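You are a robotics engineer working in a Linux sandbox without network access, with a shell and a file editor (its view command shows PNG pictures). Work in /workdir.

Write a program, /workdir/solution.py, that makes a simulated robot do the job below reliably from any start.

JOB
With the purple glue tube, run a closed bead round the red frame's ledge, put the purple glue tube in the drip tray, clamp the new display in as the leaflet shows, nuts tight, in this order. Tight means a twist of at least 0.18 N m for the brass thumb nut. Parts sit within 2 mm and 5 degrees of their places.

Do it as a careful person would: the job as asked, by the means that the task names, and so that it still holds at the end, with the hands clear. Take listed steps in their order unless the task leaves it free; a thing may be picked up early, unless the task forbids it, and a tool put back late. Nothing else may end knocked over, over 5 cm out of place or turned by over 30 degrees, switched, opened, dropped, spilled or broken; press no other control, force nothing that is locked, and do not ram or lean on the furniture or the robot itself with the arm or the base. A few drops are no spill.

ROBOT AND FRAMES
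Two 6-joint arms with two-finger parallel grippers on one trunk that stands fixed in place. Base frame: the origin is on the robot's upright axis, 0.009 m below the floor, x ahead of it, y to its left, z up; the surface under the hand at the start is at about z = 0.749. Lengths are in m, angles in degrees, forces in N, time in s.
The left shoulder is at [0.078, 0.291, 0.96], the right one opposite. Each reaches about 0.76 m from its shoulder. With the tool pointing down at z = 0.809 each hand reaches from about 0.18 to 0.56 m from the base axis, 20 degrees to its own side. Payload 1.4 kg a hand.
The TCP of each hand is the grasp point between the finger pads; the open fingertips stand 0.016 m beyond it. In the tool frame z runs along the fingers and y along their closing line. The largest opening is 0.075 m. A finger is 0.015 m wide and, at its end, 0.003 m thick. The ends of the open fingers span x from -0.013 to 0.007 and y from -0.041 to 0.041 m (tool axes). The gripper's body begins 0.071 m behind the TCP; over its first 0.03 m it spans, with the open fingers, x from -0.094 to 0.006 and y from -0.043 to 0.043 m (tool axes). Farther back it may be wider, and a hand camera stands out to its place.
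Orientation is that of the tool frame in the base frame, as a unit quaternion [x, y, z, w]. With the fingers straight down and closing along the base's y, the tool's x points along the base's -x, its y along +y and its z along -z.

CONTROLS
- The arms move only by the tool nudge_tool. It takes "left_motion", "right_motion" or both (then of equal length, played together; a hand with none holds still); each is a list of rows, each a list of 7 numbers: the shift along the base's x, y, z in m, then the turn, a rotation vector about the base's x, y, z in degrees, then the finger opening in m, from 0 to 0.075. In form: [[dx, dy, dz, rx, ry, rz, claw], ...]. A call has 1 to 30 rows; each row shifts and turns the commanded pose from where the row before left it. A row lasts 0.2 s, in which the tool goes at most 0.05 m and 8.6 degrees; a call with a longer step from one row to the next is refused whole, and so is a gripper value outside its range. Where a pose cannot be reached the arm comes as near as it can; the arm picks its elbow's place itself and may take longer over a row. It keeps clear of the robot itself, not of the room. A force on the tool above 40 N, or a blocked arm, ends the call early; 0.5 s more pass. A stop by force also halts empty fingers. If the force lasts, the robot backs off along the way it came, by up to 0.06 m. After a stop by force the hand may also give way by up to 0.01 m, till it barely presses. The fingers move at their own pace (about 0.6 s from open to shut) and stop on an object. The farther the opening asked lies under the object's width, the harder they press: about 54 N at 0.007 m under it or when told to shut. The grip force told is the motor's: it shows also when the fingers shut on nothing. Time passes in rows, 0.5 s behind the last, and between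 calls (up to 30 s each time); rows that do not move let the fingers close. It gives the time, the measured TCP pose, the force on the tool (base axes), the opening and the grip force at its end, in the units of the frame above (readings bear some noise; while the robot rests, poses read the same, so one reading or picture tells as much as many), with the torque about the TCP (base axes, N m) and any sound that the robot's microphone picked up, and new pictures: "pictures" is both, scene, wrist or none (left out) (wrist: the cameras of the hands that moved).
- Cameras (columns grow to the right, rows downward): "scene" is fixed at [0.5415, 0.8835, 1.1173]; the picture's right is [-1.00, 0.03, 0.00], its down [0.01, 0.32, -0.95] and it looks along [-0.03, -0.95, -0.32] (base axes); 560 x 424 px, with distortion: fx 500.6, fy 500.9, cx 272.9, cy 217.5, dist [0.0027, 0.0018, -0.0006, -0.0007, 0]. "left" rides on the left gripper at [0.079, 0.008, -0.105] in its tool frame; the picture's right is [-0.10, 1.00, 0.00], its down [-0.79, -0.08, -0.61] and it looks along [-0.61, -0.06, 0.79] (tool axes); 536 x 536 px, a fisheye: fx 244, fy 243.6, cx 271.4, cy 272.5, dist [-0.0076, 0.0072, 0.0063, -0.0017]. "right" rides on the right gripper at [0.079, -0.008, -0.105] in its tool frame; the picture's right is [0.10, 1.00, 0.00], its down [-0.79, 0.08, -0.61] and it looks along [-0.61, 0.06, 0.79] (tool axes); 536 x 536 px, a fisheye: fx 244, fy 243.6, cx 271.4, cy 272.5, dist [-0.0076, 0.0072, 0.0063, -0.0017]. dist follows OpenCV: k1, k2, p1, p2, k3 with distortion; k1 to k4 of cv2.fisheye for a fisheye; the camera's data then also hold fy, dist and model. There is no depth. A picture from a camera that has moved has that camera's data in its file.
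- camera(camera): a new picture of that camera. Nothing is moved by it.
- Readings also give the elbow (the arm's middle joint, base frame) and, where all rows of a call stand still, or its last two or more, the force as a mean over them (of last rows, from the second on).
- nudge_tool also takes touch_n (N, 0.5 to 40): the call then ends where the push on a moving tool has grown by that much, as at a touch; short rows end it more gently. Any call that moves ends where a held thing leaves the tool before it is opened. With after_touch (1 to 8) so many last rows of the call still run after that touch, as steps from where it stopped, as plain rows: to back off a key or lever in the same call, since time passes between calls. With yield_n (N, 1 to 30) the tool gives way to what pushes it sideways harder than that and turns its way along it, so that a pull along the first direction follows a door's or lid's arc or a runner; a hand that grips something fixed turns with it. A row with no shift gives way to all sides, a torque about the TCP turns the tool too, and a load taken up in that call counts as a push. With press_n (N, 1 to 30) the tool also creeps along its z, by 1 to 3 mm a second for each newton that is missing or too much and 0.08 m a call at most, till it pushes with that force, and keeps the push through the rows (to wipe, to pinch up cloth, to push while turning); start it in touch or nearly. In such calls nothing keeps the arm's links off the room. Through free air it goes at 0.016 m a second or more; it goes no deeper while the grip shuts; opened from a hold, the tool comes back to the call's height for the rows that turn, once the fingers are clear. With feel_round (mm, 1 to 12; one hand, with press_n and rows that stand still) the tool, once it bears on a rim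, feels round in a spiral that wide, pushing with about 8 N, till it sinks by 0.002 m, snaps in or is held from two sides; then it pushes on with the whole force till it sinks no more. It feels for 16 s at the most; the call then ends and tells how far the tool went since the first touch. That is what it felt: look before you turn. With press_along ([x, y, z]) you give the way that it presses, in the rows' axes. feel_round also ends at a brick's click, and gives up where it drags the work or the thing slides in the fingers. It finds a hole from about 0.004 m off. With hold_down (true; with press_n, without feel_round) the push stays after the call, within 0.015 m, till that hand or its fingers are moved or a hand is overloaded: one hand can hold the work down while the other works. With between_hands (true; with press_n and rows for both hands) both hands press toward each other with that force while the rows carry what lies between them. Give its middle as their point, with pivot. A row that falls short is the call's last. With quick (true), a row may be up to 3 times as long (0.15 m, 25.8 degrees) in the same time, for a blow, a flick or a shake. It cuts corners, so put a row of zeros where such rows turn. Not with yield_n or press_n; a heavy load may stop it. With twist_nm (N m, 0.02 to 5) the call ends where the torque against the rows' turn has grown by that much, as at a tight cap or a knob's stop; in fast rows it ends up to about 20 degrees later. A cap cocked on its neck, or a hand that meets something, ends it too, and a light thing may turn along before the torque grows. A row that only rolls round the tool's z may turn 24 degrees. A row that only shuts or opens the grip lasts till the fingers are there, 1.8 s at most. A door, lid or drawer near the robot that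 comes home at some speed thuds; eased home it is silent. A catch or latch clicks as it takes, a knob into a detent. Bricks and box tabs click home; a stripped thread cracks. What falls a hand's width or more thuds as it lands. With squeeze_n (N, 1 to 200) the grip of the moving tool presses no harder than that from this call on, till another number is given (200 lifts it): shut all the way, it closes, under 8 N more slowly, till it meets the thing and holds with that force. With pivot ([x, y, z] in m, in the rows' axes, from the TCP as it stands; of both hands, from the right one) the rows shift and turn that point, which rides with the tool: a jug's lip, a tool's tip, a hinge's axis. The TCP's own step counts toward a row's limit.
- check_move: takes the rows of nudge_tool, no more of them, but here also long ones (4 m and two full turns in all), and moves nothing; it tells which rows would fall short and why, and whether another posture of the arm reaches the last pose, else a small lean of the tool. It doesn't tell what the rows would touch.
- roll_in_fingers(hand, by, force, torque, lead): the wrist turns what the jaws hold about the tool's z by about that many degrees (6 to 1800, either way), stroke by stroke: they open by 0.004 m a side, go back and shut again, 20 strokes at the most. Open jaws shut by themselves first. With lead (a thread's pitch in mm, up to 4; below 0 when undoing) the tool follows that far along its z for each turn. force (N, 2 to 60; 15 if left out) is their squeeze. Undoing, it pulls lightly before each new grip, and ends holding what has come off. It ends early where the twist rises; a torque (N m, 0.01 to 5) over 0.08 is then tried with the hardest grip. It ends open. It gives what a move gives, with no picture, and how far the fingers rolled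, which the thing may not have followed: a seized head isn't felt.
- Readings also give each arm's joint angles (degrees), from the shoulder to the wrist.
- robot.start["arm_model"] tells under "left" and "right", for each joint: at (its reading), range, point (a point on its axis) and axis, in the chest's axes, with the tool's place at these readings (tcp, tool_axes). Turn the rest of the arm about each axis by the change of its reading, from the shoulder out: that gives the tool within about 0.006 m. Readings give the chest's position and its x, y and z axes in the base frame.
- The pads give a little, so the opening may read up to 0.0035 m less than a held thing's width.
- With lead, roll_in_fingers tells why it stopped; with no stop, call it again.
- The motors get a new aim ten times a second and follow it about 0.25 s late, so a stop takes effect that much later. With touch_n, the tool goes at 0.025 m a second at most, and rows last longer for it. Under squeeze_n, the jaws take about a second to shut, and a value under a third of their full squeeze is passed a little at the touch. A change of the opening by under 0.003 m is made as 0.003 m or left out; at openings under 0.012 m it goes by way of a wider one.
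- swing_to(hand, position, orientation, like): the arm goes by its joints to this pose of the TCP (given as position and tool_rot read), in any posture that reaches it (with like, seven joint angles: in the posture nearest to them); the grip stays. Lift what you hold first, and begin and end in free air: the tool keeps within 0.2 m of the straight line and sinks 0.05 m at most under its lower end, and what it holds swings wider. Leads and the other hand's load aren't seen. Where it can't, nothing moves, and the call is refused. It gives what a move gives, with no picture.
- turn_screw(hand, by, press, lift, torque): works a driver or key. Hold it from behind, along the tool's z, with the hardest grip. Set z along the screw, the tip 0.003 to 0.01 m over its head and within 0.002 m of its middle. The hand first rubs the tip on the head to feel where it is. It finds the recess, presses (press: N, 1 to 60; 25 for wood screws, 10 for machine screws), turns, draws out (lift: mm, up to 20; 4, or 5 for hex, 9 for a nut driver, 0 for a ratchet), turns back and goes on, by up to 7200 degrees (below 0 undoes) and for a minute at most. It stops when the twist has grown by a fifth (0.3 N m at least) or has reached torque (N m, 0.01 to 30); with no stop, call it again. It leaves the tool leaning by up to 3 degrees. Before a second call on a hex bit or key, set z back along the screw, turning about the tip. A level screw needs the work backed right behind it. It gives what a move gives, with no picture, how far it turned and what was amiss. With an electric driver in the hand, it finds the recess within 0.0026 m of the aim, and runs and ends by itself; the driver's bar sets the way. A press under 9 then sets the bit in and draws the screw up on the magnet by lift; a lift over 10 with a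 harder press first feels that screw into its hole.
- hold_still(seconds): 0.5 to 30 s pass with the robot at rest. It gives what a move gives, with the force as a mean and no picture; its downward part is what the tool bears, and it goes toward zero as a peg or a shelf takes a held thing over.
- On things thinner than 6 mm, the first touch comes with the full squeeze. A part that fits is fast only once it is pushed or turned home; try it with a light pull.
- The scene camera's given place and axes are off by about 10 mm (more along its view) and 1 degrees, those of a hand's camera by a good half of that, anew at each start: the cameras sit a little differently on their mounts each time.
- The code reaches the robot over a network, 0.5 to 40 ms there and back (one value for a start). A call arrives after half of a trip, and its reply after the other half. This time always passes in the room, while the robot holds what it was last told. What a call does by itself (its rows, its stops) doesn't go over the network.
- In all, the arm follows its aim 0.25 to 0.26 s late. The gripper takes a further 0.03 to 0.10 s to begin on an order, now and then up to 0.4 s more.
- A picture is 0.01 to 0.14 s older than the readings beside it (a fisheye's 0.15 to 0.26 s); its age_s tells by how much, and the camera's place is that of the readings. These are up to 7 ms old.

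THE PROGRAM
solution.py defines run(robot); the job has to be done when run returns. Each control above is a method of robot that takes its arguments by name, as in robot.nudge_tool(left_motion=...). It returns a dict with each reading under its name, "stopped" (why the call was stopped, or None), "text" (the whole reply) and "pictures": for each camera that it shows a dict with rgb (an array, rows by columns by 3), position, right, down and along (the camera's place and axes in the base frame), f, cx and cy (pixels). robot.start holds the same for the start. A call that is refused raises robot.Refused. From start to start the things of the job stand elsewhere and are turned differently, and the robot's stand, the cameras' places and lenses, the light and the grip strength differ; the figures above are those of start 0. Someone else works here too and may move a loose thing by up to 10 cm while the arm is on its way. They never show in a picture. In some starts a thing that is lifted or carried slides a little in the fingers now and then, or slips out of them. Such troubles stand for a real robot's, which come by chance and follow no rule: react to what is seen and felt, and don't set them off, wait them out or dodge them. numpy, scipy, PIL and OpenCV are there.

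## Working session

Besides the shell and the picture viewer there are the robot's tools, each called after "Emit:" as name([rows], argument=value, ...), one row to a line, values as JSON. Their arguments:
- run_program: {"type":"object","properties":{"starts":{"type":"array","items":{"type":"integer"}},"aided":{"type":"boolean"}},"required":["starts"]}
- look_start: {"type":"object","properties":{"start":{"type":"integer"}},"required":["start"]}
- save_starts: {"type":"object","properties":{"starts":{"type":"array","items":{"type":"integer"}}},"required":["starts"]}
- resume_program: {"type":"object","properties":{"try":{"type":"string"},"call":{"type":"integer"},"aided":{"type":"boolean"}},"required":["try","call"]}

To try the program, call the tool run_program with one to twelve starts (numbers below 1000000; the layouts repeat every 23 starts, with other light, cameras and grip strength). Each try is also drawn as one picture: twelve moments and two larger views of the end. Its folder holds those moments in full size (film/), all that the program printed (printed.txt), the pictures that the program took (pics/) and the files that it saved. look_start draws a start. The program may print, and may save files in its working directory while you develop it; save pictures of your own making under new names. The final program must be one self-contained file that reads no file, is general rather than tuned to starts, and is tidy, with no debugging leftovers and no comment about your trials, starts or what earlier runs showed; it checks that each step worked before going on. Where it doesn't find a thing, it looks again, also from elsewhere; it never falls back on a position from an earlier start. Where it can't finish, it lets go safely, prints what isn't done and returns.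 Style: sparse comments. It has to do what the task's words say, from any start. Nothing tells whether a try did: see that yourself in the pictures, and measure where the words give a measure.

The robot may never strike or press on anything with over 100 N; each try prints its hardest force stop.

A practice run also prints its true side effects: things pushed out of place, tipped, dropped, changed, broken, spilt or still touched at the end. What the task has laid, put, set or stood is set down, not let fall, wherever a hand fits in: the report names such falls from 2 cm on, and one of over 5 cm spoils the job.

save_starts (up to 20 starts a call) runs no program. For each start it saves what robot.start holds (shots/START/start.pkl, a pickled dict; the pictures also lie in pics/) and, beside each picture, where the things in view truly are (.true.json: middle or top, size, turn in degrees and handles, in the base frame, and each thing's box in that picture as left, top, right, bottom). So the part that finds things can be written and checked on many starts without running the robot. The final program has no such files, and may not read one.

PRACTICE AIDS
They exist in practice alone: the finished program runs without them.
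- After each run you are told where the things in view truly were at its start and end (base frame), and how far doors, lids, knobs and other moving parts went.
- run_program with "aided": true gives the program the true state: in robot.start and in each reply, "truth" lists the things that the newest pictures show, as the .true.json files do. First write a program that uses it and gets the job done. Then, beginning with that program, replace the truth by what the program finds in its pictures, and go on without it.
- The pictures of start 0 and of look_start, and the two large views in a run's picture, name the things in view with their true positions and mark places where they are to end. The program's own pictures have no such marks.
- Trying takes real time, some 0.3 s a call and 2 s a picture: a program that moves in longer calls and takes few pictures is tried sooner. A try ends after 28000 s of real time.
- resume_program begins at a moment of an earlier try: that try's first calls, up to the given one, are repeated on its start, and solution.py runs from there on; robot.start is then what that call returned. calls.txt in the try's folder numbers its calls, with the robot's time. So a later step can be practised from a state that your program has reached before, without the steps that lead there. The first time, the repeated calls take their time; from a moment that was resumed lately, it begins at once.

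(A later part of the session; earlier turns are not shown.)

```bash
cd /workdir && cat src/things.py src/look.py
```

```text
# ---------------------------------------------------- the things of the job

NEARBY = 0.005 * np.array([0 * X, X, -X, Y, -Y])


def level(T):
    return pose(T[:3, 3], rot(Z * math.atan2(T[1, 0], T[0, 0])))


def merit(fit):
    return fit.support * fit.count ** 0.25


def blocks(*rows):
    """Rounded upright boxes from rows of (x, y, half x, half y, corner radius, bottom, top) in mm."""
    return np.array([[x, y, (low + high) / 2, a - r, b - r, (high - low) / 2, r] for x, y, a, b, r, low, high in rows]) * MM


def pinch(azimuth, tilt, clear, bite=0.007):
    """Tool pose whose fingertips end clear above a thing's underside and by bite past its middle."""
    height = clear + 0.007 * math.cos(tilt) + 0.006 * abs(math.sin(tilt))
    return pose(Z * height, facing(azimuth, tilt)) @ pose(Z * (bite - 0.016))


class Thing:
    """A thing of the job: how it looks, what room it takes and how it is held."""

    period, rest, size, sure = 180, 0.0, 0.05, 0.6
    spread, play, wobble = (6, 6, 8, 6, 6, 4), (2, 2, 2, 2, 2, 2), 0.0
    spots, tint = np.zeros((0, 3)), LIGHT
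    squeeze, gape, weight, nearby, rigid = 12, OPEN, 0.0, 1.0, True

    def __init__(self, T=None):
        self.pose, self.lost = T, T is None
        self.home = self.hold = self.hand = None
        self.seen, self.tried = [], []

    @property
    def centre(self):
        return apply(self.pose, self.blocks[0, :3])

    @property
    def in_hand(self):
        return self.hand is not None and self.hand.load is self

    def distance(self, points, radii=0):
        p = abs(apply(inv(self.pose), points)[:, None] - self.blocks[:, :3]) - self.blocks[:, 3:6]
        side = norm(np.maximum(p[..., :2], 0), axis=2) + np.minimum(p[..., :2].max(2), 0) - self.blocks[:, 6]
        outside = np.hypot(np.maximum(side, 0), np.maximum(p[..., 2], 0))
        return ((outside + np.minimum(np.maximum(side, p[..., 2]), 0)).min(1) - radii).min()

    def near(self, T, within):
        return (abs(gap(np.eye(4), inv(T) @ self.pose)) < metric(within)).all()

    def coloured(self, views, T):
        shares = [np.zeros(0)]
        for view in views if len(self.spots) else []:
            uv = view.pixel(apply(T, self.spots))
            colour = view.sample(view.rgb, uv)[view.sees(uv)]
            shares.append(colour @ self.tint / (colour.mean(1) + 10))
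        shares = np.concatenate(shares)
        self.shares = shares  #DEV
        return (shares < 0.15).sum() <= 0.25 * len(shares)

    def upright(self, T):
        return level(T) if T[2, 2] > math.cos(rad(self.wobble)) else T

    def showing(self, T):
        return self.edges

    def match(self, views, guess, spread=None, reaches=(8, 4, 2), prior=None):
        fit = Fit(views, self.showing(guess), guess, self.spread if spread is None else spread, reaches, prior)
        close = min(norm(gap(view.pose, fit.pose)[:3]) for view in views) < 0.5
        fit.good = close and fit.support > self.sure and fit.count > 15 and self.coloured(views, fit.pose)
        return fit

    def refound(self, views, spread):
        return max((self.match(views, moved(self.pose, shift), spread, prior=self.pose) for shift in NEARBY), key=counted)

    def polish(self, views, fit):
        """Hop out of a fit that has caught on other edges near by."""
        for _ in range(3):
            ray = unit(fit.pose[:3, 3] - views[-1].pose[:3, 3])
            hops = [0.003 * depth * ray + 0.25 * fit.pose[:3, :3] @ shift for depth in (0, 1, -1) for shift in NEARBY]
            best = max((self.match(views, moved(fit.pose, hop), self.play, (2.5, 2, 2), fit.pose) for hop in hops), key=counted)
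            if best.count < 1.03 * fit.count + 2:
                break
            fit = best
        return fit

    def track(self, views):
        """The thing's pose in the hand, from views placed in the tool's frame."""
        fit = other = self.match(views, self.hold, self.play, (6, 3, 2))
        swings = [pose(axes=rot(Y * angle)) for angle in rad([-30, -20, -12, -5, 5, 12, 20, 30])]
        slides = [pose(shift * far) for shift in NEARBY[1:, [0, 2, 1]] for far in (1, 2.5)]
        for enough, slips in ((0.8, swings + slides), (0.52, [slide @ swing for slide in slides for swing in swings])):
            if other.support < enough:
                other = max(other, *(self.match(views, T @ self.hold, self.play, (10, 5, 3, 2)) for T in slips), key=merit)
        if other.count > 1.2 * fit.count and other.support > 1.25 * fit.support:
            fit = other
        if not self.rigid:
            return fit
        fit, earlier, self.seen = self.polish(views, fit), self.seen[-6:], views
        if earlier:
            joint = self.polish(earlier + views, self.match(earlier + views, self.hold, self.play, (3, 2)))
            steady = self.match(views, joint.pose, np.full(6, 0.001), (2,))
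            if steady.count > 0.87 * fit.count:
                fit, self.seen = steady, earlier + views
        return fit

    def seeds(self, views, ground, count):
        return scan(views, self.edges, ground, rad(np.arange(0, self.period, 5)), count)

    def candidates(self, views, ground, count=10):
        fits = [self.match(nearest(views, T @ pose(self.blocks[0, :3]), self.size), T) for T in self.seeds(views, ground, count)]
        return sorted((fit for fit in fits if fit.good), key=merit, reverse=True)

    def grasps(self):
        return [((tilt / 40) ** 2, pinch(rad(azimuth), rad(tilt), self.clear)) for azimuth in self.azimuths for tilt in self.tilts]

    def stances(self):
        return [pose(axes=rot(Z * turn)) for turn in rad(np.arange(0, self.period, 30))]

    def approach(self, grasp, distance):
        return moved(self.pose @ grasp, Z * distance)

    def fills(self, opening):
        return -0.0045 < opening - self.width < 0.0012

    def held(self, tool):
        hold = inv(tool) @ self.pose
        middle = apply(hold, Z * inv(hold)[2, 3])
        return moved(hold, -Y * middle[1])


class Press(Thing):
    name, period, rest, sure = "press", 360, -TABLE_Z, 0.8
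    spread = (20, 20, 30, 6, 6, 5)
    edges = PRESS_EDGES
    blocks = blocks((0, 0, 66, 112, 0, -12, 0), (0, 0, 36, 78, 8, 0, 6), *((x, y, 3, 3, 3, 0, 35) for x, y, _ in STUDS / MM))


class Tray(Thing):
    name = "drip tray"
    edges = TRAY_EDGES
    blocks = blocks((0, 0, 110, 42, 0, 0, 4), *((107 * s, 0, 3, 42, 0, 0, 18) for s in (1, -1)),
                    *((0, 40 * s, 110, 3, 0, 0, 18) for s in (1, -1)))


class Stand(Thing):
    name, period, size, sure = "glue stand", 1, 0.03, 0.33
    spread = (6, 6, 2, 0.1, 0.1, 1)
    edges = staticmethod(stand_edges)
    blocks = blocks((0, 0, 20, 20, 20, 0, 62), (0, 0, 35, 35, 35, 0, 5))


class Tube(Thing):
    name, size, sure, lift = "glue tube", 0.02, 0.4, 0.09
    width, squeeze, gape, weight, rigid = 0.018, 8, 0.055, 0.4, False
    nearby = np.array([0.1, 1, 0.2, 1, 0.2, 0.5])
    spread, play = (5, 5, 5, 4, 4, 20), (4, 4, 3, 3, 3, 1)
    solids = TUBE_SOLIDS
    blocks = blocks((0, 0, 21, 12, 10, 22, 153), (0, 0, 3, 3, 3, 0, 22))

    @staticmethod
    def standing(T):
        return T[2, 2] > 0.7

    @property
    def sheathed(self):
        return self.standing(self.pose)

    @staticmethod
    def edges(eye, above=0.0):
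        edges = np.concatenate([tube_outline(eye), tube_edges(eye)])
        return edges[edges["at"][:, 2] > above]

    def showing(self, T):
        return functools.partial(self.edges, above=(0.1 * T[2, 2] - 0.044) * (self.standing(T) and not self.in_hand))

    def seeds(self, views, ground, count):
        """Upright or leaning in the stand, or lying once it has been in a hand."""
        leans = [0 * X, *(rot(Z * heading) @ X * lean for heading in rad(np.arange(0, 360, 30)) for lean in rad([14, 26]))]
        seeds = [T @ pose(Z * 0.062 + 0.01 * np.cross(lean, Z), rot(lean)) @ pose(Z * (0.03 * norm(lean) - 0.05), rot(Z * yaw))
                 for T in scan(views, stand_edges, ground, np.zeros(1), 2)
                 for lean in (leans if self.hand else leans[:1]) for yaw in rad([0, 45, 90, 135])]
        if not self.hand:
            return seeds
        flat = self.lying(0, 90, 0, 0.083)
        ground, count = ground + Z * 0.016, count // 2
        outlined = scan(views, shifted(self.edges(Y), flat), ground, rad(np.arange(0, 360, 5)), count)
        ways = [self.lying(*way) for way in itertools.product((0, 180), (96, 84), (0, 30, -30), (0.075, 0.083, 0.091))]
        return seeds + [T @ way for T in (*outlined, *purple_patches(views, ground)) for way in ways]

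    def candidates(self, views, ground, count=10):
        def fitted(T):
            return self.match(nearest(views, T @ pose(Z * 0.088), self.size), T)

        fits = sorted(map(fitted, self.seeds(views, ground, count)), key=merit)
        fits = [fit for up in (True, False) for fit in [fit for fit in fits if self.standing(fit.pose) == up][-4:]]
        for turns in ((0, 30, 60, 90, -60, -30), (0, 12, -12)):
            fits = [max(fit, *(fitted(fit.pose @ pose(Z * slide, rot(Z * turn))) for turn in rad(turns) for slide in (0, 0.006, -0.006)),
                        key=merit) for fit in fits]
        return [fit for fit in fits if fit.good and (self.standing(fit.pose) or fit.support > 0.52)]

    @staticmethod
    def lying(heading, pitch, roll, middle):
        return pose(-Z * 0.004, rot(Z * rad(heading)) @ rot(X * rad(pitch)) @ rot(Z * rad(roll))) @ pose(-Z * middle)

    def stances(self):
        return [moved(self.lying(heading, 80, roll, 0.076), Z * 0.028) for heading in range(0, 360, 30) for roll in range(0, 360, 45)]

    def grasps(self):
        turns, backs = (range(-30, 31, 15), [0]) if self.sheathed else (range(-90, 90, 15), [0.011])
        return [(((tilt - 55) / 20) ** 2 + abs(turn) / 20, pose(Z * 0.095, facing(rad(side + turn), rad(tilt))) @ pose(-Z * back))
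                for side in (0, 180) for turn in turns for tilt in (45, 55, 65, 75, 90) for back in backs]

    def approach(self, grasp, distance):
        T = self.pose @ grasp
        return moved(T, -1.6 * distance * unit(T[:3, 2] * [1, 1, 0.3]) if self.sheathed else Z * distance)

    def fills(self, opening):
        return 0.011 < opening < 0.045

    def held(self, tool):
        hold = super().held(tool)
        return hold @ pose(axes=rot(Z * self.sheathed * wrap(math.atan2(-hold[1, 0], hold[1, 1]), np.pi)))


class Display(Thing):
    name, period, rest = "display", 360, 0.012
    edges, solids = DISPLAY_EDGES, [DISPLAY_SOLID]
    blocks = blocks((0, 0, 34, 76.5, 8, 0, 3))
    spots, tint = circle(0.002, 0.003, (0, 0.062), 4), RED
    width, squeeze, weight, clear, lift = 0.068, 30, 0.6, -0.001, 0.03
    azimuths, tilts, turns = (-90, 90), range(-15, 46, 5), (0,)


class Pad(Thing):
    name, rest, sure = "rubber pad", 0.012, 0.48
    solids = [PAD_SOLID]
    blocks = blocks((0, 0, 28, 72, 0, 0, 8))
    spots, tint = rounded(0.02, 0.064, 0.008), ORANGE
    width, squeeze, weight, clear, lift = 0.056, 22, 0.7, 0.002, 0.03
    azimuths, tilts, turns = (-90, 90), range(-15, 46, 5), (0, 180)

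    def edges(self, eye):
        """The rubber is narrower while it is squeezed."""
        return pad_edges(eye, 27.1 if self.in_hand else 27.83)


class Plate(Thing):
    name, rest, size, sure = "press plate", 0.012, 0.06, 0.55
    edges, solids, holes = staticmethod(plate_edges), [SHEET, KNOB], STUDS * [1, 1, 0]
    blocks = blocks((0, 0, 62, 84, 0, 0, 8), (0, 0, 15, 15, 15, 8, 35), (0, 0, 62, 84, 0, -16, 0))
    width, squeeze, gape, weight, clear, lift = 0.03, 40, 0.06, 2.5, 0.014, 0.035
    azimuths, tilts, turns = range(0, 360, 10), range(0, 56, 5), (0, 180)

    def stances(self):
        return [moved(T, Z * 0.009) for T in super().stances()]


class Nut(Thing):
    name, period, size, sure = "thumb nut", 1, 0.01, 0.42
    spread, play, wobble = (6, 6, 6, 10, 10, 0.01), (2, 2, 2, 0.5, 0.5, 0.01), 13
    solids, holes = [NUT_SOLID], np.zeros((1, 3))
    blocks = blocks((0, 0, 13, 13, 13, 0, 14))
    spots, tint = circle(0.007, 0.011, count=8), BRASS
    width, squeeze, gape, weight, clear, lift = 0.026, 30, 0.042, 0.5, 0.003, 0.03
    turns = range(0, 360, 15)
    stud, thread, drags = None, 0.0047, ()

    def edges(self, eye):
        """In the hand's shade, contrast tells more than colour."""
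        brassy = nut_edges(eye)
        plain = brassy.copy()
        plain["kind"] = EITHER
        return np.concatenate([brassy, plain]) if self.in_hand else brassy

    @staticmethod
    def on_rim(heading):
        return pose(Z * 0.0125, rot(Z * rad(heading)) @ rot(Y * rad(90))) @ pose(-Z * 0.009)

    def seeds(self, views, ground, count):
        ways = [np.eye(4)]
        if self.home is not None:
            ways += [*map(self.on_rim, range(0, 360, 30)), pose(Z * 0.014, rot(Y * np.pi))]
        return [T @ way for T in super().seeds(views, ground, count) for way in ways]

    def stances(self):
        return [np.eye(4), *map(self.on_rim, range(45, 360, 90) if self.pose[2, 2] < -0.5 else ())]

    def grasps(self):
        usual = itertools.product(self.turns, (0, 10, 20, 30, 40, 46, 50, 55, 60, 75, 90, 110, 130, 143, -130), [0.007])
        far = itertools.product(range(0, 360, 4), (46, 49, 52, 54), [0.003])
        return [(min(abs(tilt) / 40, 1.5) ** 2 + 500 * (0.007 - bite), pinch(rad(azimuth), rad(tilt), self.clear, bite))
                for azimuth, tilt, bite in (*usual, *far)]


# ------------------------------------------------------------ finding things

class Lookout(Bench):
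    """Finds the things and keeps both arms calibrated on the press."""

    SURVEY = [(20, 0.25, 10), (15, 0.47, 25), (-12, 0.5, 30), (-40, 0.48, 25), (-55, 0.3, 5), (-15, 0.25, 5)]

    def __init__(self, robot):
        super().__init__(robot)
        self.frame = np.eye(4)
        self.fitted = []

    def look(self, arm):
        other = self.other(arm)
        joints = balls(other, other.q)[[4, 7, 8, 10], :3]
        cube = box(*[(-0.035, 0.035)] * 3)
        view = arm.look()
        nearer = np.sign(view.within(other.tool).pose[1, 3])
        view = view.without(other.tool, gripper_solids(other.opening, [nearer] if other.load in self.nuts else (1, -1)))
        return view.without(np.eye(4), [np.r_[a + cube, b + cube] for a, b in zip(joints, joints[1:])])

    def unloaded(self, view):
        for thing in filter(None, (arm.load for arm in self.arms)):
            view = view.without(thing.pose, thing.solids)
        return view

    def survey(self, arm):
        views = []
        for place in self.SURVEY:
            if arm.solve(self.berth(arm, *place)) is not None:
                self.travel(arm, self.berth(arm, *place))
                views.append(self.unloaded(self.look(arm)))
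        return views

    def glances(self, arm, target, radius, count, eyes=()):
        views, shown = [], target + circle(radius, count=8)
        for _ in range(count):
            self.vantage(arm, target, shown, 0.15 + radius, afresh(target, [*eyes, *(view.pose[:3, 3] for view in views)], 50))
            views.append(self.unloaded(self.look(arm)))
        return views

    def watch(self, arm, target, distance, steep, coming=()):
        """Have the other hand's camera look on."""
        eye, shown = apply(arm.tool, arm.mount[:3, 3]), apply(self.press.pose, BASE_EDGES["at"][::15])
        fresh = afresh(target, eye, steep)

        def past_fingers(back):
            return 2 * fresh(back) + 8 * (unit(back * [1, 1, 0.2]) @ arm.tool[:3, 1]) ** 12

        self.vantage(self.other(arm), target, shown, distance, past_fingers if arm.load in self.nuts else fresh, coming)

    def take_stock(self):
        for arm in self.arms:
            self.park(arm)
        everything = []
        for arm in self.arms:
            views = self.survey(arm)
            self.calibrate(arm, views)
            views += self.glances(arm, self.press.centre, 0.1, 3)
            self.calibrate(arm, views[-3:])
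            self.park(arm)
            for view in views:
                view.pose = arm.place(view.q) @ arm.mount
            everything += views
        for thing in self.things[1:]:
            self.spot(thing, everything, BENCH, [thing.rest])
        self.ground = Ground(everything, self.table)
        self.posts = self.ground.posts
        for thing in (self.display, self.pad, self.tray, self.stand):
            if not thing.lost:
                self.posts = self.posts[norm(self.posts - thing.centre, axis=1) > 0.15]
        if self.tube.lost:
            self.search(self.tube)
        self.floor = self.table + 0.006

    def calibrate(self, arm, views):
        seen = [(view, fits[0]) for view in views if (fits := self.press.candidates([view], BENCH + Z * (self.table - TABLE_Z), 2))]
        seen = [(view, fit) for view, fit in seen if fit.count > 150]
        if self.press.lost and seen:
            T = max((fit for _, fit in seen), key=counted).pose
            self.press.pose, self.press.lost = level(T), False
            self.table = T[2, 3] + TABLE_Z
        arm.sightings += [sighting(view, fit, 0.0005, rad(0.08)) for view, fit in seen]
        if not arm.sightings:
            raise Setback("the press with the red frame is not in sight")
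        arm.calibrate(self.press.pose)

    def spot(self, thing, views, region, heights):
        rivals = [other for other in self.things if type(other) is type(thing) and other is not thing and not other.lost]
        fits = [fit for height in heights for fit in thing.candidates(views, region + Z * (self.table + height))
                if all(norm(gap(fit.pose, other.pose, Z * 0.007)[:3]) > 0.014 for other in rivals)
                and (thing.rigid or self.press.distance(apply(fit.pose, [Z * 0.03, Z * 0.08])) > 0.005)]
        if fits:
            thing.pose, thing.lost = thing.upright(max(fits, key=merit).pose), False
            DEV.tell(self, "spot", thing, max(fits, key=merit))  #DEV
        return bool(fits)

    def search(self, thing):
        """Look for a thing round its last place, then all over the bench."""
        heights = (0, 0.012, 0.024, 0.036) if thing.hand else (0, 0.012)
        free = [arm for arm in self.arms if not arm.load]
        if thing.pose is not None:
            target = np.r_[thing.centre[:2], self.table + 0.03]
            arm = min(self.arms, key=lambda arm: norm(target - arm.chain.foot) + 0.2 * (arm not in free))
            with contextlib.suppress(Setback):
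                if self.other(arm) in free:
                    self.park(self.other(arm))
                if self.spot(thing, self.glances(arm, target, 0.12, 4), around(target, 0.18), heights):
                    return
        if not self.spot(thing, [view for arm in free for view in self.survey(arm)], BENCH, heights):
            raise Setback(f"the {thing.name} is not in sight")

    def refit(self, thing, views, spread=None):
        fit = thing.refound(views, spread)
        DEV.tell(self, "refit", thing, fit)  #DEV
        if not fit.good:
            thing.lost = True
            raise Setback(f"the {thing.name} is not where it was")
        thing.pose = thing.upright(fit.pose)

    def marks(self, eye):
        """The edges of the press as it now looks."""
        parts = [BASE_EDGES]
        if self.plate not in self.fitted:
            parts.append(shifted(RIM if self.fitted else FRAME_EDGES, self.frame))
        for thing in self.fitted[1:]:
            T = inv(self.press.pose) @ thing.pose
            parts.append(shifted(thing.edges(apply(inv(T), eye)), T))
        parts += [stud_edges(eye, stud) for k, stud in enumerate(STUDS) if all(nut.stud != k for nut in self.nuts)]
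        return np.concatenate(parts)

    def find_marks(self, view):
        fits = []
        for thing in self.things:
            if thing.hand and not thing.lost and thing not in self.fitted:
                view = view.without(thing.pose, [KNOB, *SHEET_SIDES] if thing is self.plate else thing.solids)
        for shifts, spread, reaches, enough in (([0], 1, (6, 3, 2), 0.75), (NEARBY, 1, (10, 6, 3, 2), 0.5), (3 * NEARBY, 2.5, (16, 10, 6, 3, 2), 0)):
            fits += [Fit([view], self.marks, moved(self.press.pose, shift), np.repeat([5, 1], 3) * spread, reaches, self.press.pose)
                     for shift in shifts]
            if max(fits, key=counted).support > enough:
                break
        return max(fits, key=counted)

    def anchor(self, arm):
        """A picture whose camera pose, and with it the hand's, is set right by the press."""
        view = self.look(arm)
        fit = self.find_marks(view)
        before = arm.tool  #DEV
        view.anchored = fit.count * fit.support > (28 if fit.support > 0.45 else 75)
        if view.anchored:
            if fit.support > 0.65 and fit.count > 150 and all(abs(q - arm.q).max() > rad(15) for q, _, _ in arm.sightings):
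                arm.sightings.append(sighting(view, fit, 0.0005, rad(0.08)))
                arm.calibrate(self.press.pose)
            arm.pin(sighting(view, fit), self.press.pose)
            view.pose = arm.tool @ arm.mount
        DEV.say(f"{'anchor' if fit.support > 0.55 else 'WEAK'} {arm.side} {fit.count} {fit.support:.2f}", gap(before, arm.tool)[:3] / MM); arm.log[-1] += (view.pose,)  #DEV
        return view

    def follow_frame(self, views):
        """The frame lies loose between its guides."""
        views = [self.unloaded(view) for view in views]
        fit = Fit(views, RIM if self.fitted else FRAME_EDGES, self.press.pose @ self.frame, (0.7, 0.7, 0.01, 0.01, 0.01, 0.4), (4, 2))
        if fit.support > 0.6 and fit.count > 30:
            self.frame = inv(self.press.pose) @ fit.pose
        DEV.say(f"frame {fit.count} {fit.support:.2f}", gap(np.eye(4), self.frame)[[0, 1, 5]] * [1000, 1000, 57.3])  #DEV

    def measure(self, arm):
        """See with both cameras how the held thing sits in the hand."""
        thing = arm.load
        views = [self.anchor(self.other(arm)), self.anchor(arm)]
        if not any(view.anchored for view in views):
            raise Setback("the press cannot be made out")
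        fit = thing.track([view.within(arm.tool) for view in views])
        told = copy.copy(fit); told.pose = arm.tool @ fit.pose; DEV.tell(self, f"measure{len(thing.seen)}", thing, told, arm.tool @ thing.hold)  #DEV
        if fit.support < thing.sure * (0.65 if thing.rigid else 1) or fit.count < 15:
            raise Setback(f"the {thing.name} cannot be made out in the hand")
        thing.pose, thing.hold = arm.tool @ fit.pose, fit.pose
        if not self.fitted:
            self.follow_frame(views)
        return views
```

```bash
cd /workdir && cat src/plan.py my/dev.py; cat my/v.py my/e.sh my/sb.sh; tail -5 solution.py
```

```text
# --------------------------------------------------------- keeping in the clear

def studded(solids, spacing):
    """Points about that far apart on the edges and across the faces of convex solids."""
    points = []
    for solid in solids:
        a, b = solid[ConvexHull(solid).simplices[:, [[0, 1], [1, 2], [2, 0]]].reshape(-1, 2).T]
        points.append(np.linspace(a, b, 25).reshape(-1, 3))
    points = np.concatenate([*solids, *points])
    return points[np.unique(np.round(points / spacing), axis=0, return_index=True)[1]]


@functools.cache
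def hand_points(opening):
    solids = gripper_solids(opening) + [np.r_[np.eye(3), -np.eye(3)] * 0.018 + [0.088, 0, -0.117]]
    fine = studded(solids, 0.005)
    return np.r_[studded(solids, 0.018), fine[fine[:, 2] > -0.01]]


def balls(arm, q):
    """The arm as spheres: rows of centre and radius."""
    (shoulder, elbow, crook, wrist, motor, knuckle), T = arm.chain.links(q)
    hand = apply(T, np.array([[-44, 0, -125], [-44, 0, -75], [-15, 0, -30], [0, 0, 0], [35, 0, -117], [88, 0, -117]]) * MM)
    centres = np.r_[np.linspace(shoulder, elbow, 4), np.linspace(crook, wrist, 4), [motor, knuckle], hand]
    return np.c_[centres, np.array([55, 50, 50, 55, 45, 45, 45, 50, 50, 50, 40, 62, 45, 30, 15, 22]) * MM]


def apart(a, b):
    return (cdist(a[:, :3], b[:, :3]) - a[:, 3:] - b[:, 3]).min()


class Trunk(Thing):
    blocks = blocks((0, 0, 167, 430, 0, 790, 860), (0, 0, 30, 30, 30, 0, 1600), *((62, y, 63, 63, 63, 800, 1000) for y in (300, -300)))

    def clearance(self, arm, q):
        """How far a posture keeps from the trunk, and from postures that proved too near it."""
        hand = balls(arm, q)[7:]
        return min([self.distance(hand[:, :3], hand[:, 3]), *(0.1 * abs(q - barred).max() for barred in arm.barred)])


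def strain(q):
    """Cost of a posture: a stretched elbow is hard to steer finely, and joints need room to their stops."""
    return (max(0, -deg(q[2]) - 25) / 20) ** 2 + 4 * np.exp(-deg(np.minimum(q - Chain.LOW, Chain.HIGH - q)) / 4).sum()


def afresh(target, eyes, steep):
    """Rates lines of sight: unlike those from the given eyes, and about so steep."""
    before = unit(np.reshape(eyes, (-1, 3)) - target)
    return lambda back: 3 * max((before @ back) ** 2, default=0) + ((deg(math.asin(back[2])) - steep) / 20) ** 2 + 20 * max(0, 0.42 - back[2])


class Bench:
    """The two arms, what is known of the things, and safe ways among them."""

    def __init__(self, robot):
        self.arms = [Arm(robot, side) for side in ("left", "right")]
        self.trunk = Trunk(np.eye(4))
        self.press, self.tray, self.stand = Press(), Tray(), Stand()
        self.tube, self.display, self.pad, self.plate = Tube(), Display(), Pad(), Plate()
        self.nuts = [Nut() for _ in STUDS]
        self.things = [self.press, self.stand, self.tube, self.tray, self.display, self.pad, self.plate, *self.nuts]
        self.table = 0.74
        self.floor = self.table + 0.175
        self.ground, self.posts = None, np.zeros((0, 3))

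    def other(self, arm):
        return self.arms[arm is self.arms[0]]

    def room(self, points, *ignored):
        """The least distance from the points to the things on the bench."""
        low, high = points.min(0) - 0.17, points.max(0) + 0.17
        near = [thing for thing in self.things if not thing.lost and thing not in ignored
                and ((low < thing.centre) & (thing.centre < high)).all()]
        return min([0.04, *(thing.distance(points) for thing in near)])

    def cost(self, arm, T, opening, *ignored):
        """How awkward a working pose is; infinite where the hand cannot be."""
        q = arm.solve(T)
        if q is None or (clearance := self.trunk.clearance(arm, q)) < 0.003:
            return np.inf
        points = apply(T, hand_points(opening))
        room = self.room(points, *ignored)
        tips = hand_points(opening)[:, 2] > 0
        if room < 0 or points[tips, 2].min() < self.table - 0.005:
            return np.inf
        room = min(room, points[~tips, 2].min() - self.table)
        crowd = (cdist(self.posts[:, :2], points[points[:, 2] < self.table + 0.13, :2]) < 0.025).any(0).sum()
        cramp = (0.006 / (abs(room) + 0.002)) ** 2 + max(0, 2.5 - clearance / 0.015) ** 2 + min(3, crowd / 20)
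        return strain(q) + cramp if room > 0 else np.inf

    def bulk(self, arm):
        load = [apply(arm.load.hold, studded(arm.load.solids, 0.012))] if arm.load else []
        return np.concatenate([hand_points(round(arm.opening, 2)), *load])

    def leeway(self, arm, q, bulk):
        """Room to spare in a posture: to the things, the table, whatever may stand at its ends, the trunk and the other arm."""
        points, other = apply(arm.place(q), bulk), self.other(arm)
        aside = 0 if self.press.lost else abs(apply(inv(self.press.pose), points)[:, 1])
        fringe = self.table + np.clip(1.8 * (aside - 0.37), 0, 0.12)
        return np.array([self.room(points, arm.load), points[:, 2].min() - self.floor, (points[:, 2] - fringe).min(),
                         self.trunk.clearance(arm, q), apart(balls(arm, q), balls(other, other.q)) - 0.02])

    def route(self, arm, goal):
        """The lowest way to a posture that keeps clear: up, across and down."""
        bulk, ends = self.bulk(arm), [arm.tool, arm.place(goal)]
        wanted = np.array([self.leeway(arm, q, bulk) for q in (arm.q, goal)]) - 0.003
        best = -np.inf, None

        def raised(T, level):
            rise = max(0, level - T[2, 3])
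            inward = unit((arm.chain.foot - T[:3, 3]) * [1, 1, 0])
            options = (arm.solve(moved(T, rise * (Z + pull * inward))) for pull in (0, 0.3, 0.6, 1))
            return min((q for q in options if q is not None), default=None,
                       key=lambda q: max(strain(q), 2) + 500 * max(0, 0.02 - self.trunk.clearance(arm, q)))

        for level in min(T[2, 3] for T in ends) + np.array([0, 12, 25, 37, 50, 65, 80, 120, 170, 230]) * MM:
            stops = [arm.q, *(raised(T, level) for T in ends if level > T[2, 3] + 0.005), goal]
            if any(q is None for q in stops):
                continue
            path = np.concatenate([np.linspace(a, b, 2 + int(abs(b - a).max() / rad(2.5))) for a, b in zip(stops, stops[1:])])
            places = np.array([arm.place(q)[:3, 3] for q in path])
            needed = np.minimum(0.018, wanted + 0.3 * cdist(places, places[[0, -1]])[..., None]).min(1)
            spare = ([self.leeway(arm, q, bulk) for q in path] - needed).min()
            if spare > best[0] + 0.002 or spare >= 0:
                best = spare, stops[1:]
            if spare >= 0:
                break
        return best

    def travel(self, arm, T):
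        goal, other = arm.reach(T), self.other(arm)
        spare, stops = self.route(arm, goal)
        if (spare < 0 or apart(balls(arm, goal), balls(other, other.q)) < 0.03) and not other.load and not self.parked(other):
            self.run(other, self.route(other, other.reach(self.berth(other))))
            spare, stops = self.route(arm, goal)
        self.run(arm, (spare, stops))

    def run(self, arm, route):
        spare, stops = route
        spare < 0 and print(f"   route {arm.side} spare {spare * 1000:.0f}")  #DEV
        if spare < -0.012:
            raise Setback(f"no clear way for the {arm.side} arm")
        if arm.calls > 20:
            arm.rejoin()
        arm.local = arm.local * math.exp(-abs(stops[-1] - arm.q).max() / rad(30))
        for q in stops:
            arm.trace([q], speed=0.5 if arm.load else 0.9)
            if arm.tool[2, 3] < self.table + (0.3 if arm.load else 0.15):
                arm.catch_up(q)

    def berth(self, arm, azimuth=35, radius=0.25, tilt=10):
        azimuth = rad(azimuth) * np.sign(arm.chain.foot[1])
        return pose(arm.chain.foot + rot(Z * azimuth) @ [radius, 0, 0.04], facing(azimuth, rad(tilt)))

    def parked(self, arm):
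        return norm(gap(arm.tool, self.berth(arm))[:3]) < 0.04

    def park(self, arm):
        if not self.parked(arm):
            self.travel(arm, self.berth(arm))

    def rise(self, arm, height, speed=0.04):
        """Go straight up, or as straight as the arm's reach allows."""
        inward = unit((arm.chain.foot - arm.tool[:3, 3]) * [1, 1, 0])
        goals = [moved(arm.tool, height * (Z + pull * inward)) for pull in (0, 0.15, 0.4, 1)]
        path = next(([q for q in map(arm.solve, line(arm.tool, T, 0.2 * speed)) if q is not None]
                     for T in goals if arm.solve(T) is not None), None)
        path = path or [arm.q - (JOINTS == 1) * height / 0.45]
        arm.trace(path, free=False)
        arm.catch_up(path[-1])

    def vantage(self, arm, target, shown, distance, dislike, coming=()):
        """Bring a hand's camera to where it has a clear view of the target, from the side least disliked."""
        other, bulk, options = self.other(arm), self.bulk(arm), []
        lens = arm.lens.without(np.eye(4), gripper_solids(arm.opening if arm.load else arm.claw))
        for turn, tilt in itertools.product(range(-100, 101, 20), range(-32, 81, 16)):
            axes = facing(arm.bearing(target) + rad(turn), rad(tilt))
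            for low, aside in [*itertools.product((-2, 13), (0, 24, -24)), (26, 0), (38, 0)]:
                back = -axes @ rot(X * rad(aside)) @ rot(-Y * rad(low)) @ Z
                rating = dislike(back) + abs(aside) / 100
                for scale in (1, 1.2, 1.45, 1.8, 2.3):
                    T = pose(target + back * distance * scale - axes @ arm.mount[:3, 3], axes)
                    q = arm.solve(T)
                    if q is not None:
                        seen = lens.sees(lens.pixel(apply(inv(T), [target, *shown])))
                        effort = strain(q) / 3 + abs(q - arm.q).max() / 4
                        options.append((rating + effort + 2 * scale - 8 * seen.mean() - 8 * seen[0], q, T))
        screen = apply(other.tool, hand_points(round(other.opening, 2)))
        busy = np.concatenate([balls(other, q) for q in (other.q, *coming)])
        for _, q, T in sorted(options, key=first):
            sight = np.linspace(apply(T, arm.mount[:3, 3]), target, 30)[:-4]
            if (apart(balls(arm, q), busy) > 0.05 and self.leeway(arm, q, bulk).min() > 0.025 and cdist(sight, screen).min() > 0.014
                    and apart(np.c_[sight, np.zeros(len(sight))], balls(other, other.q)[:11]) > 0.01
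                    and self.room(sight, self.tube, other.load) > 0.002):
                route = self.route(arm, q)
                if route[0] >= 0:
                    return self.run(arm, route)
        raise Setback(f"the {arm.side} camera finds no place to look from")
import time,sys,os
START=int((os.getcwd().split('start')+['-1'])[1])
np.set_printoptions(precision=1,suppress=True,linewidth=170)
class DEV:
    shots=0;tries=3;job=None;f=None
    @staticmethod
    def say(*a):
        if DEV.f is None: DEV.f=open('detail.txt','w')
        _print(f'[{DEV.shots}]',*a,file=DEV.f,flush=True)
    @staticmethod
    def tell(job,what,thing,fit,ref=None):
        ref=thing.pose if ref is None else ref
        rel=gap(np.eye(4),inv(job.press.pose)@fit.pose)/metric(np.ones(6))
        DEV.say(what,thing.name,fit.count,f'{fit.support:.2f}',fit.good,'d',gap(ref,fit.pose)/metric(np.ones(6)),'at',rel,'col',np.round(np.percentile(getattr(thing,'shares',[]),[25,50])*100) if len(getattr(thing,'shares',[])) else '',DEV.err(job,thing,fit.pose))
    @staticmethod
    def err(job,thing,T):
        key={'glue tube':('purple',.0765),'display':('new display',.0015),'rubber pad':('rubber',.004),'press plate':('clear',.0172),'thumb nut':('nut',.007),'drip tray':('drip tray',.009)}.get(thing.name)
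        a=max(job.arms,key=lambda a:a.reply['clock']);tr=getattr(a,'truth',None) or []
        if not key or getattr(job,'true',None) is None: return ''
        p=apply(inv(job.press.pose)@T,Z*key[1])
        c=[apply(inv(job.true),t['centre']) for t in tr if key[0] in t['name'] and 'centre' in t]
        return 'ERR '+str(min((p-x for x in c),key=norm)*1000) if c else ''
_print=print
def print(*a):
    DEV.say(*a)
    if VERBOSE or str(a[0]).startswith(('Not done',)): _print(*a)
def rebuild(job,robot,k):
    for a in job.arms: a.note(robot.start);a.claw=OPEN;a.load=None;a.local=a.local*0;a.rejoin()
    P=job.press.pose;job.k=k
    if k>4: job.pad.pose=moved(P,Z*.0078);job.pad.hand=job.arms[0];job.fitted=[job.display,job.pad]
    if k>5: job.plate.home=job.plate.pose;job.plate.pose=moved(P,Z*.0157);job.plate.hand=job.arms[1];job.fitted.append(job.plate)
    free=[apply(P@inv(job.true),t['centre']) for c in('scene','left','right') for t in robot.camera(camera=c)['truth'] if 'nut' in t['name']]
    for j in range(max(0,(k-6)//2)):
        n=max((n for n in job.nuts if n.stud is None),key=lambda n:min(norm(p-n.centre) for p in free))
        n.stud=j;n.home=n.pose;n.pose=P@pose(STUDS[j]-Z*.0105);n.hand=job.arms[0];n.drags=(.08,);job.fitted.append(n)
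def run(robot):
    if FROM:
        job=pload(f'/workdir/runs/{FROM}.pkl');DEV.shots=job.shots
        for a in job.arms: a.robot=robot
    else:
        job=Job(robot);job.k=0
        if globals().get('SHORT'): job.dry=[0,1,30,31]
        if 'truth' in robot.start:
            f=[t for t in robot.start['truth'] if t['name']=='red frame'][0];job.true=pose(np.array(f['centre'])-[0,0,.004],rot(Z*rad(f['yaw']+180)))
    if 'REBUILD' in globals(): rebuild(job,robot,REBUILD)
    line_=[]
    if START in globals().get('DROP',{}):
        dose=Job.dose;job.dry=list(range(DROP[START]-1,DROP[START]+8));done=[]
        def drop(self,arm,station,yaw):
            if station==DROP[START] and not done:
                done.append(1);arm.load=None;arm.grip(.04,4);self.tube.lost=True;raise Setback('test drop')
            dose(self,arm,station,yaw)
        Job.dose=drop;globals()['LAST']=2
    if globals().get('SHORT'): Job.gaps=lambda *a:[]
    try:
        if 'EXP' in globals(): return EXP(job)
        for k,(name,step) in enumerate(job.steps()):
            if k<job.k or k in SKIP: continue
            if k>LAST: break
            ok=job.attempt(step);t=max(a.reply['clock'] for a in job.arms)
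            line_.append(f'{k}:{t:.1f}');DEV.say('== step',k,name,ok,t,'cpu',round(time.process_time()))
            if not ok: print('Not done:',name);break
            job.k=k+1;job.shots=DEV.shots;pdump(job,f's{k}.pkl')
        if LAST==99: job.withdraw()
    except Exception as e:
        import traceback;DEV.say(traceback.format_exc());_print('CRASH',repr(e)[:80])
    finally:
        job.shots=DEV.shots;pdump(job,'end.pkl');_print(' '.join(line_),'pics',DEV.shots,'cpu',round(time.process_time()))
# v.py RUN box scale shot... : crops round the press (or AT=x,y,z in the press frame)
import sys,re; sys.path.insert(0,'my')
from com import *
r=Run(sys.argv[1]);at=np.array(eval(os.environ.get('AT','0,0,20')))*MM
show(tile([crop(r.view(int(n)),r.job.press.pose@pose(at),None,int(sys.argv[2]),float(sys.argv[3]),gain=1.3) for n in sys.argv[4:]],int(os.environ.get('COLS',3))))
#!/bin/bash
# e.sh RUN from to [exclude]
/workdir/my/d.sh $1 $2 "${4:-zzzz}" | awk -v b=$3 '{n=substr($1,2)+0; if(n<=b) print}' | sed -E 's/ \[[0-9]+ [0-9.]+\] ERR/ ERR/' | cut -c1-135
#!/bin/bash
for d in /workdir/runs/$1_*; do echo -n "$(basename $d | sed 's/.*start//'): "; grep -E "Setback|>>|shunt|Traceback" $d/detail.txt | grep -v "stops so far" | sed -E 's/Setback: (the )?//; s/shunt.*/shunt/; s/ +/ /g; s/(glue|thumb|rubber|press) //g' | cut -c1-90 | awk '{n=$1;$1="";if($0==p)printf "%s",n;else printf " |%s%s",$0,n;p=$0}'; echo; done
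FROM=None;SKIP=();LAST=99;VERBOSE=0
FROM='047_start69/s3';REBUILD=12
def EXP(job):
    job.TRIES=3;DEV.shots=500
    job.attempt(lambda:job.start_nut(3))
```

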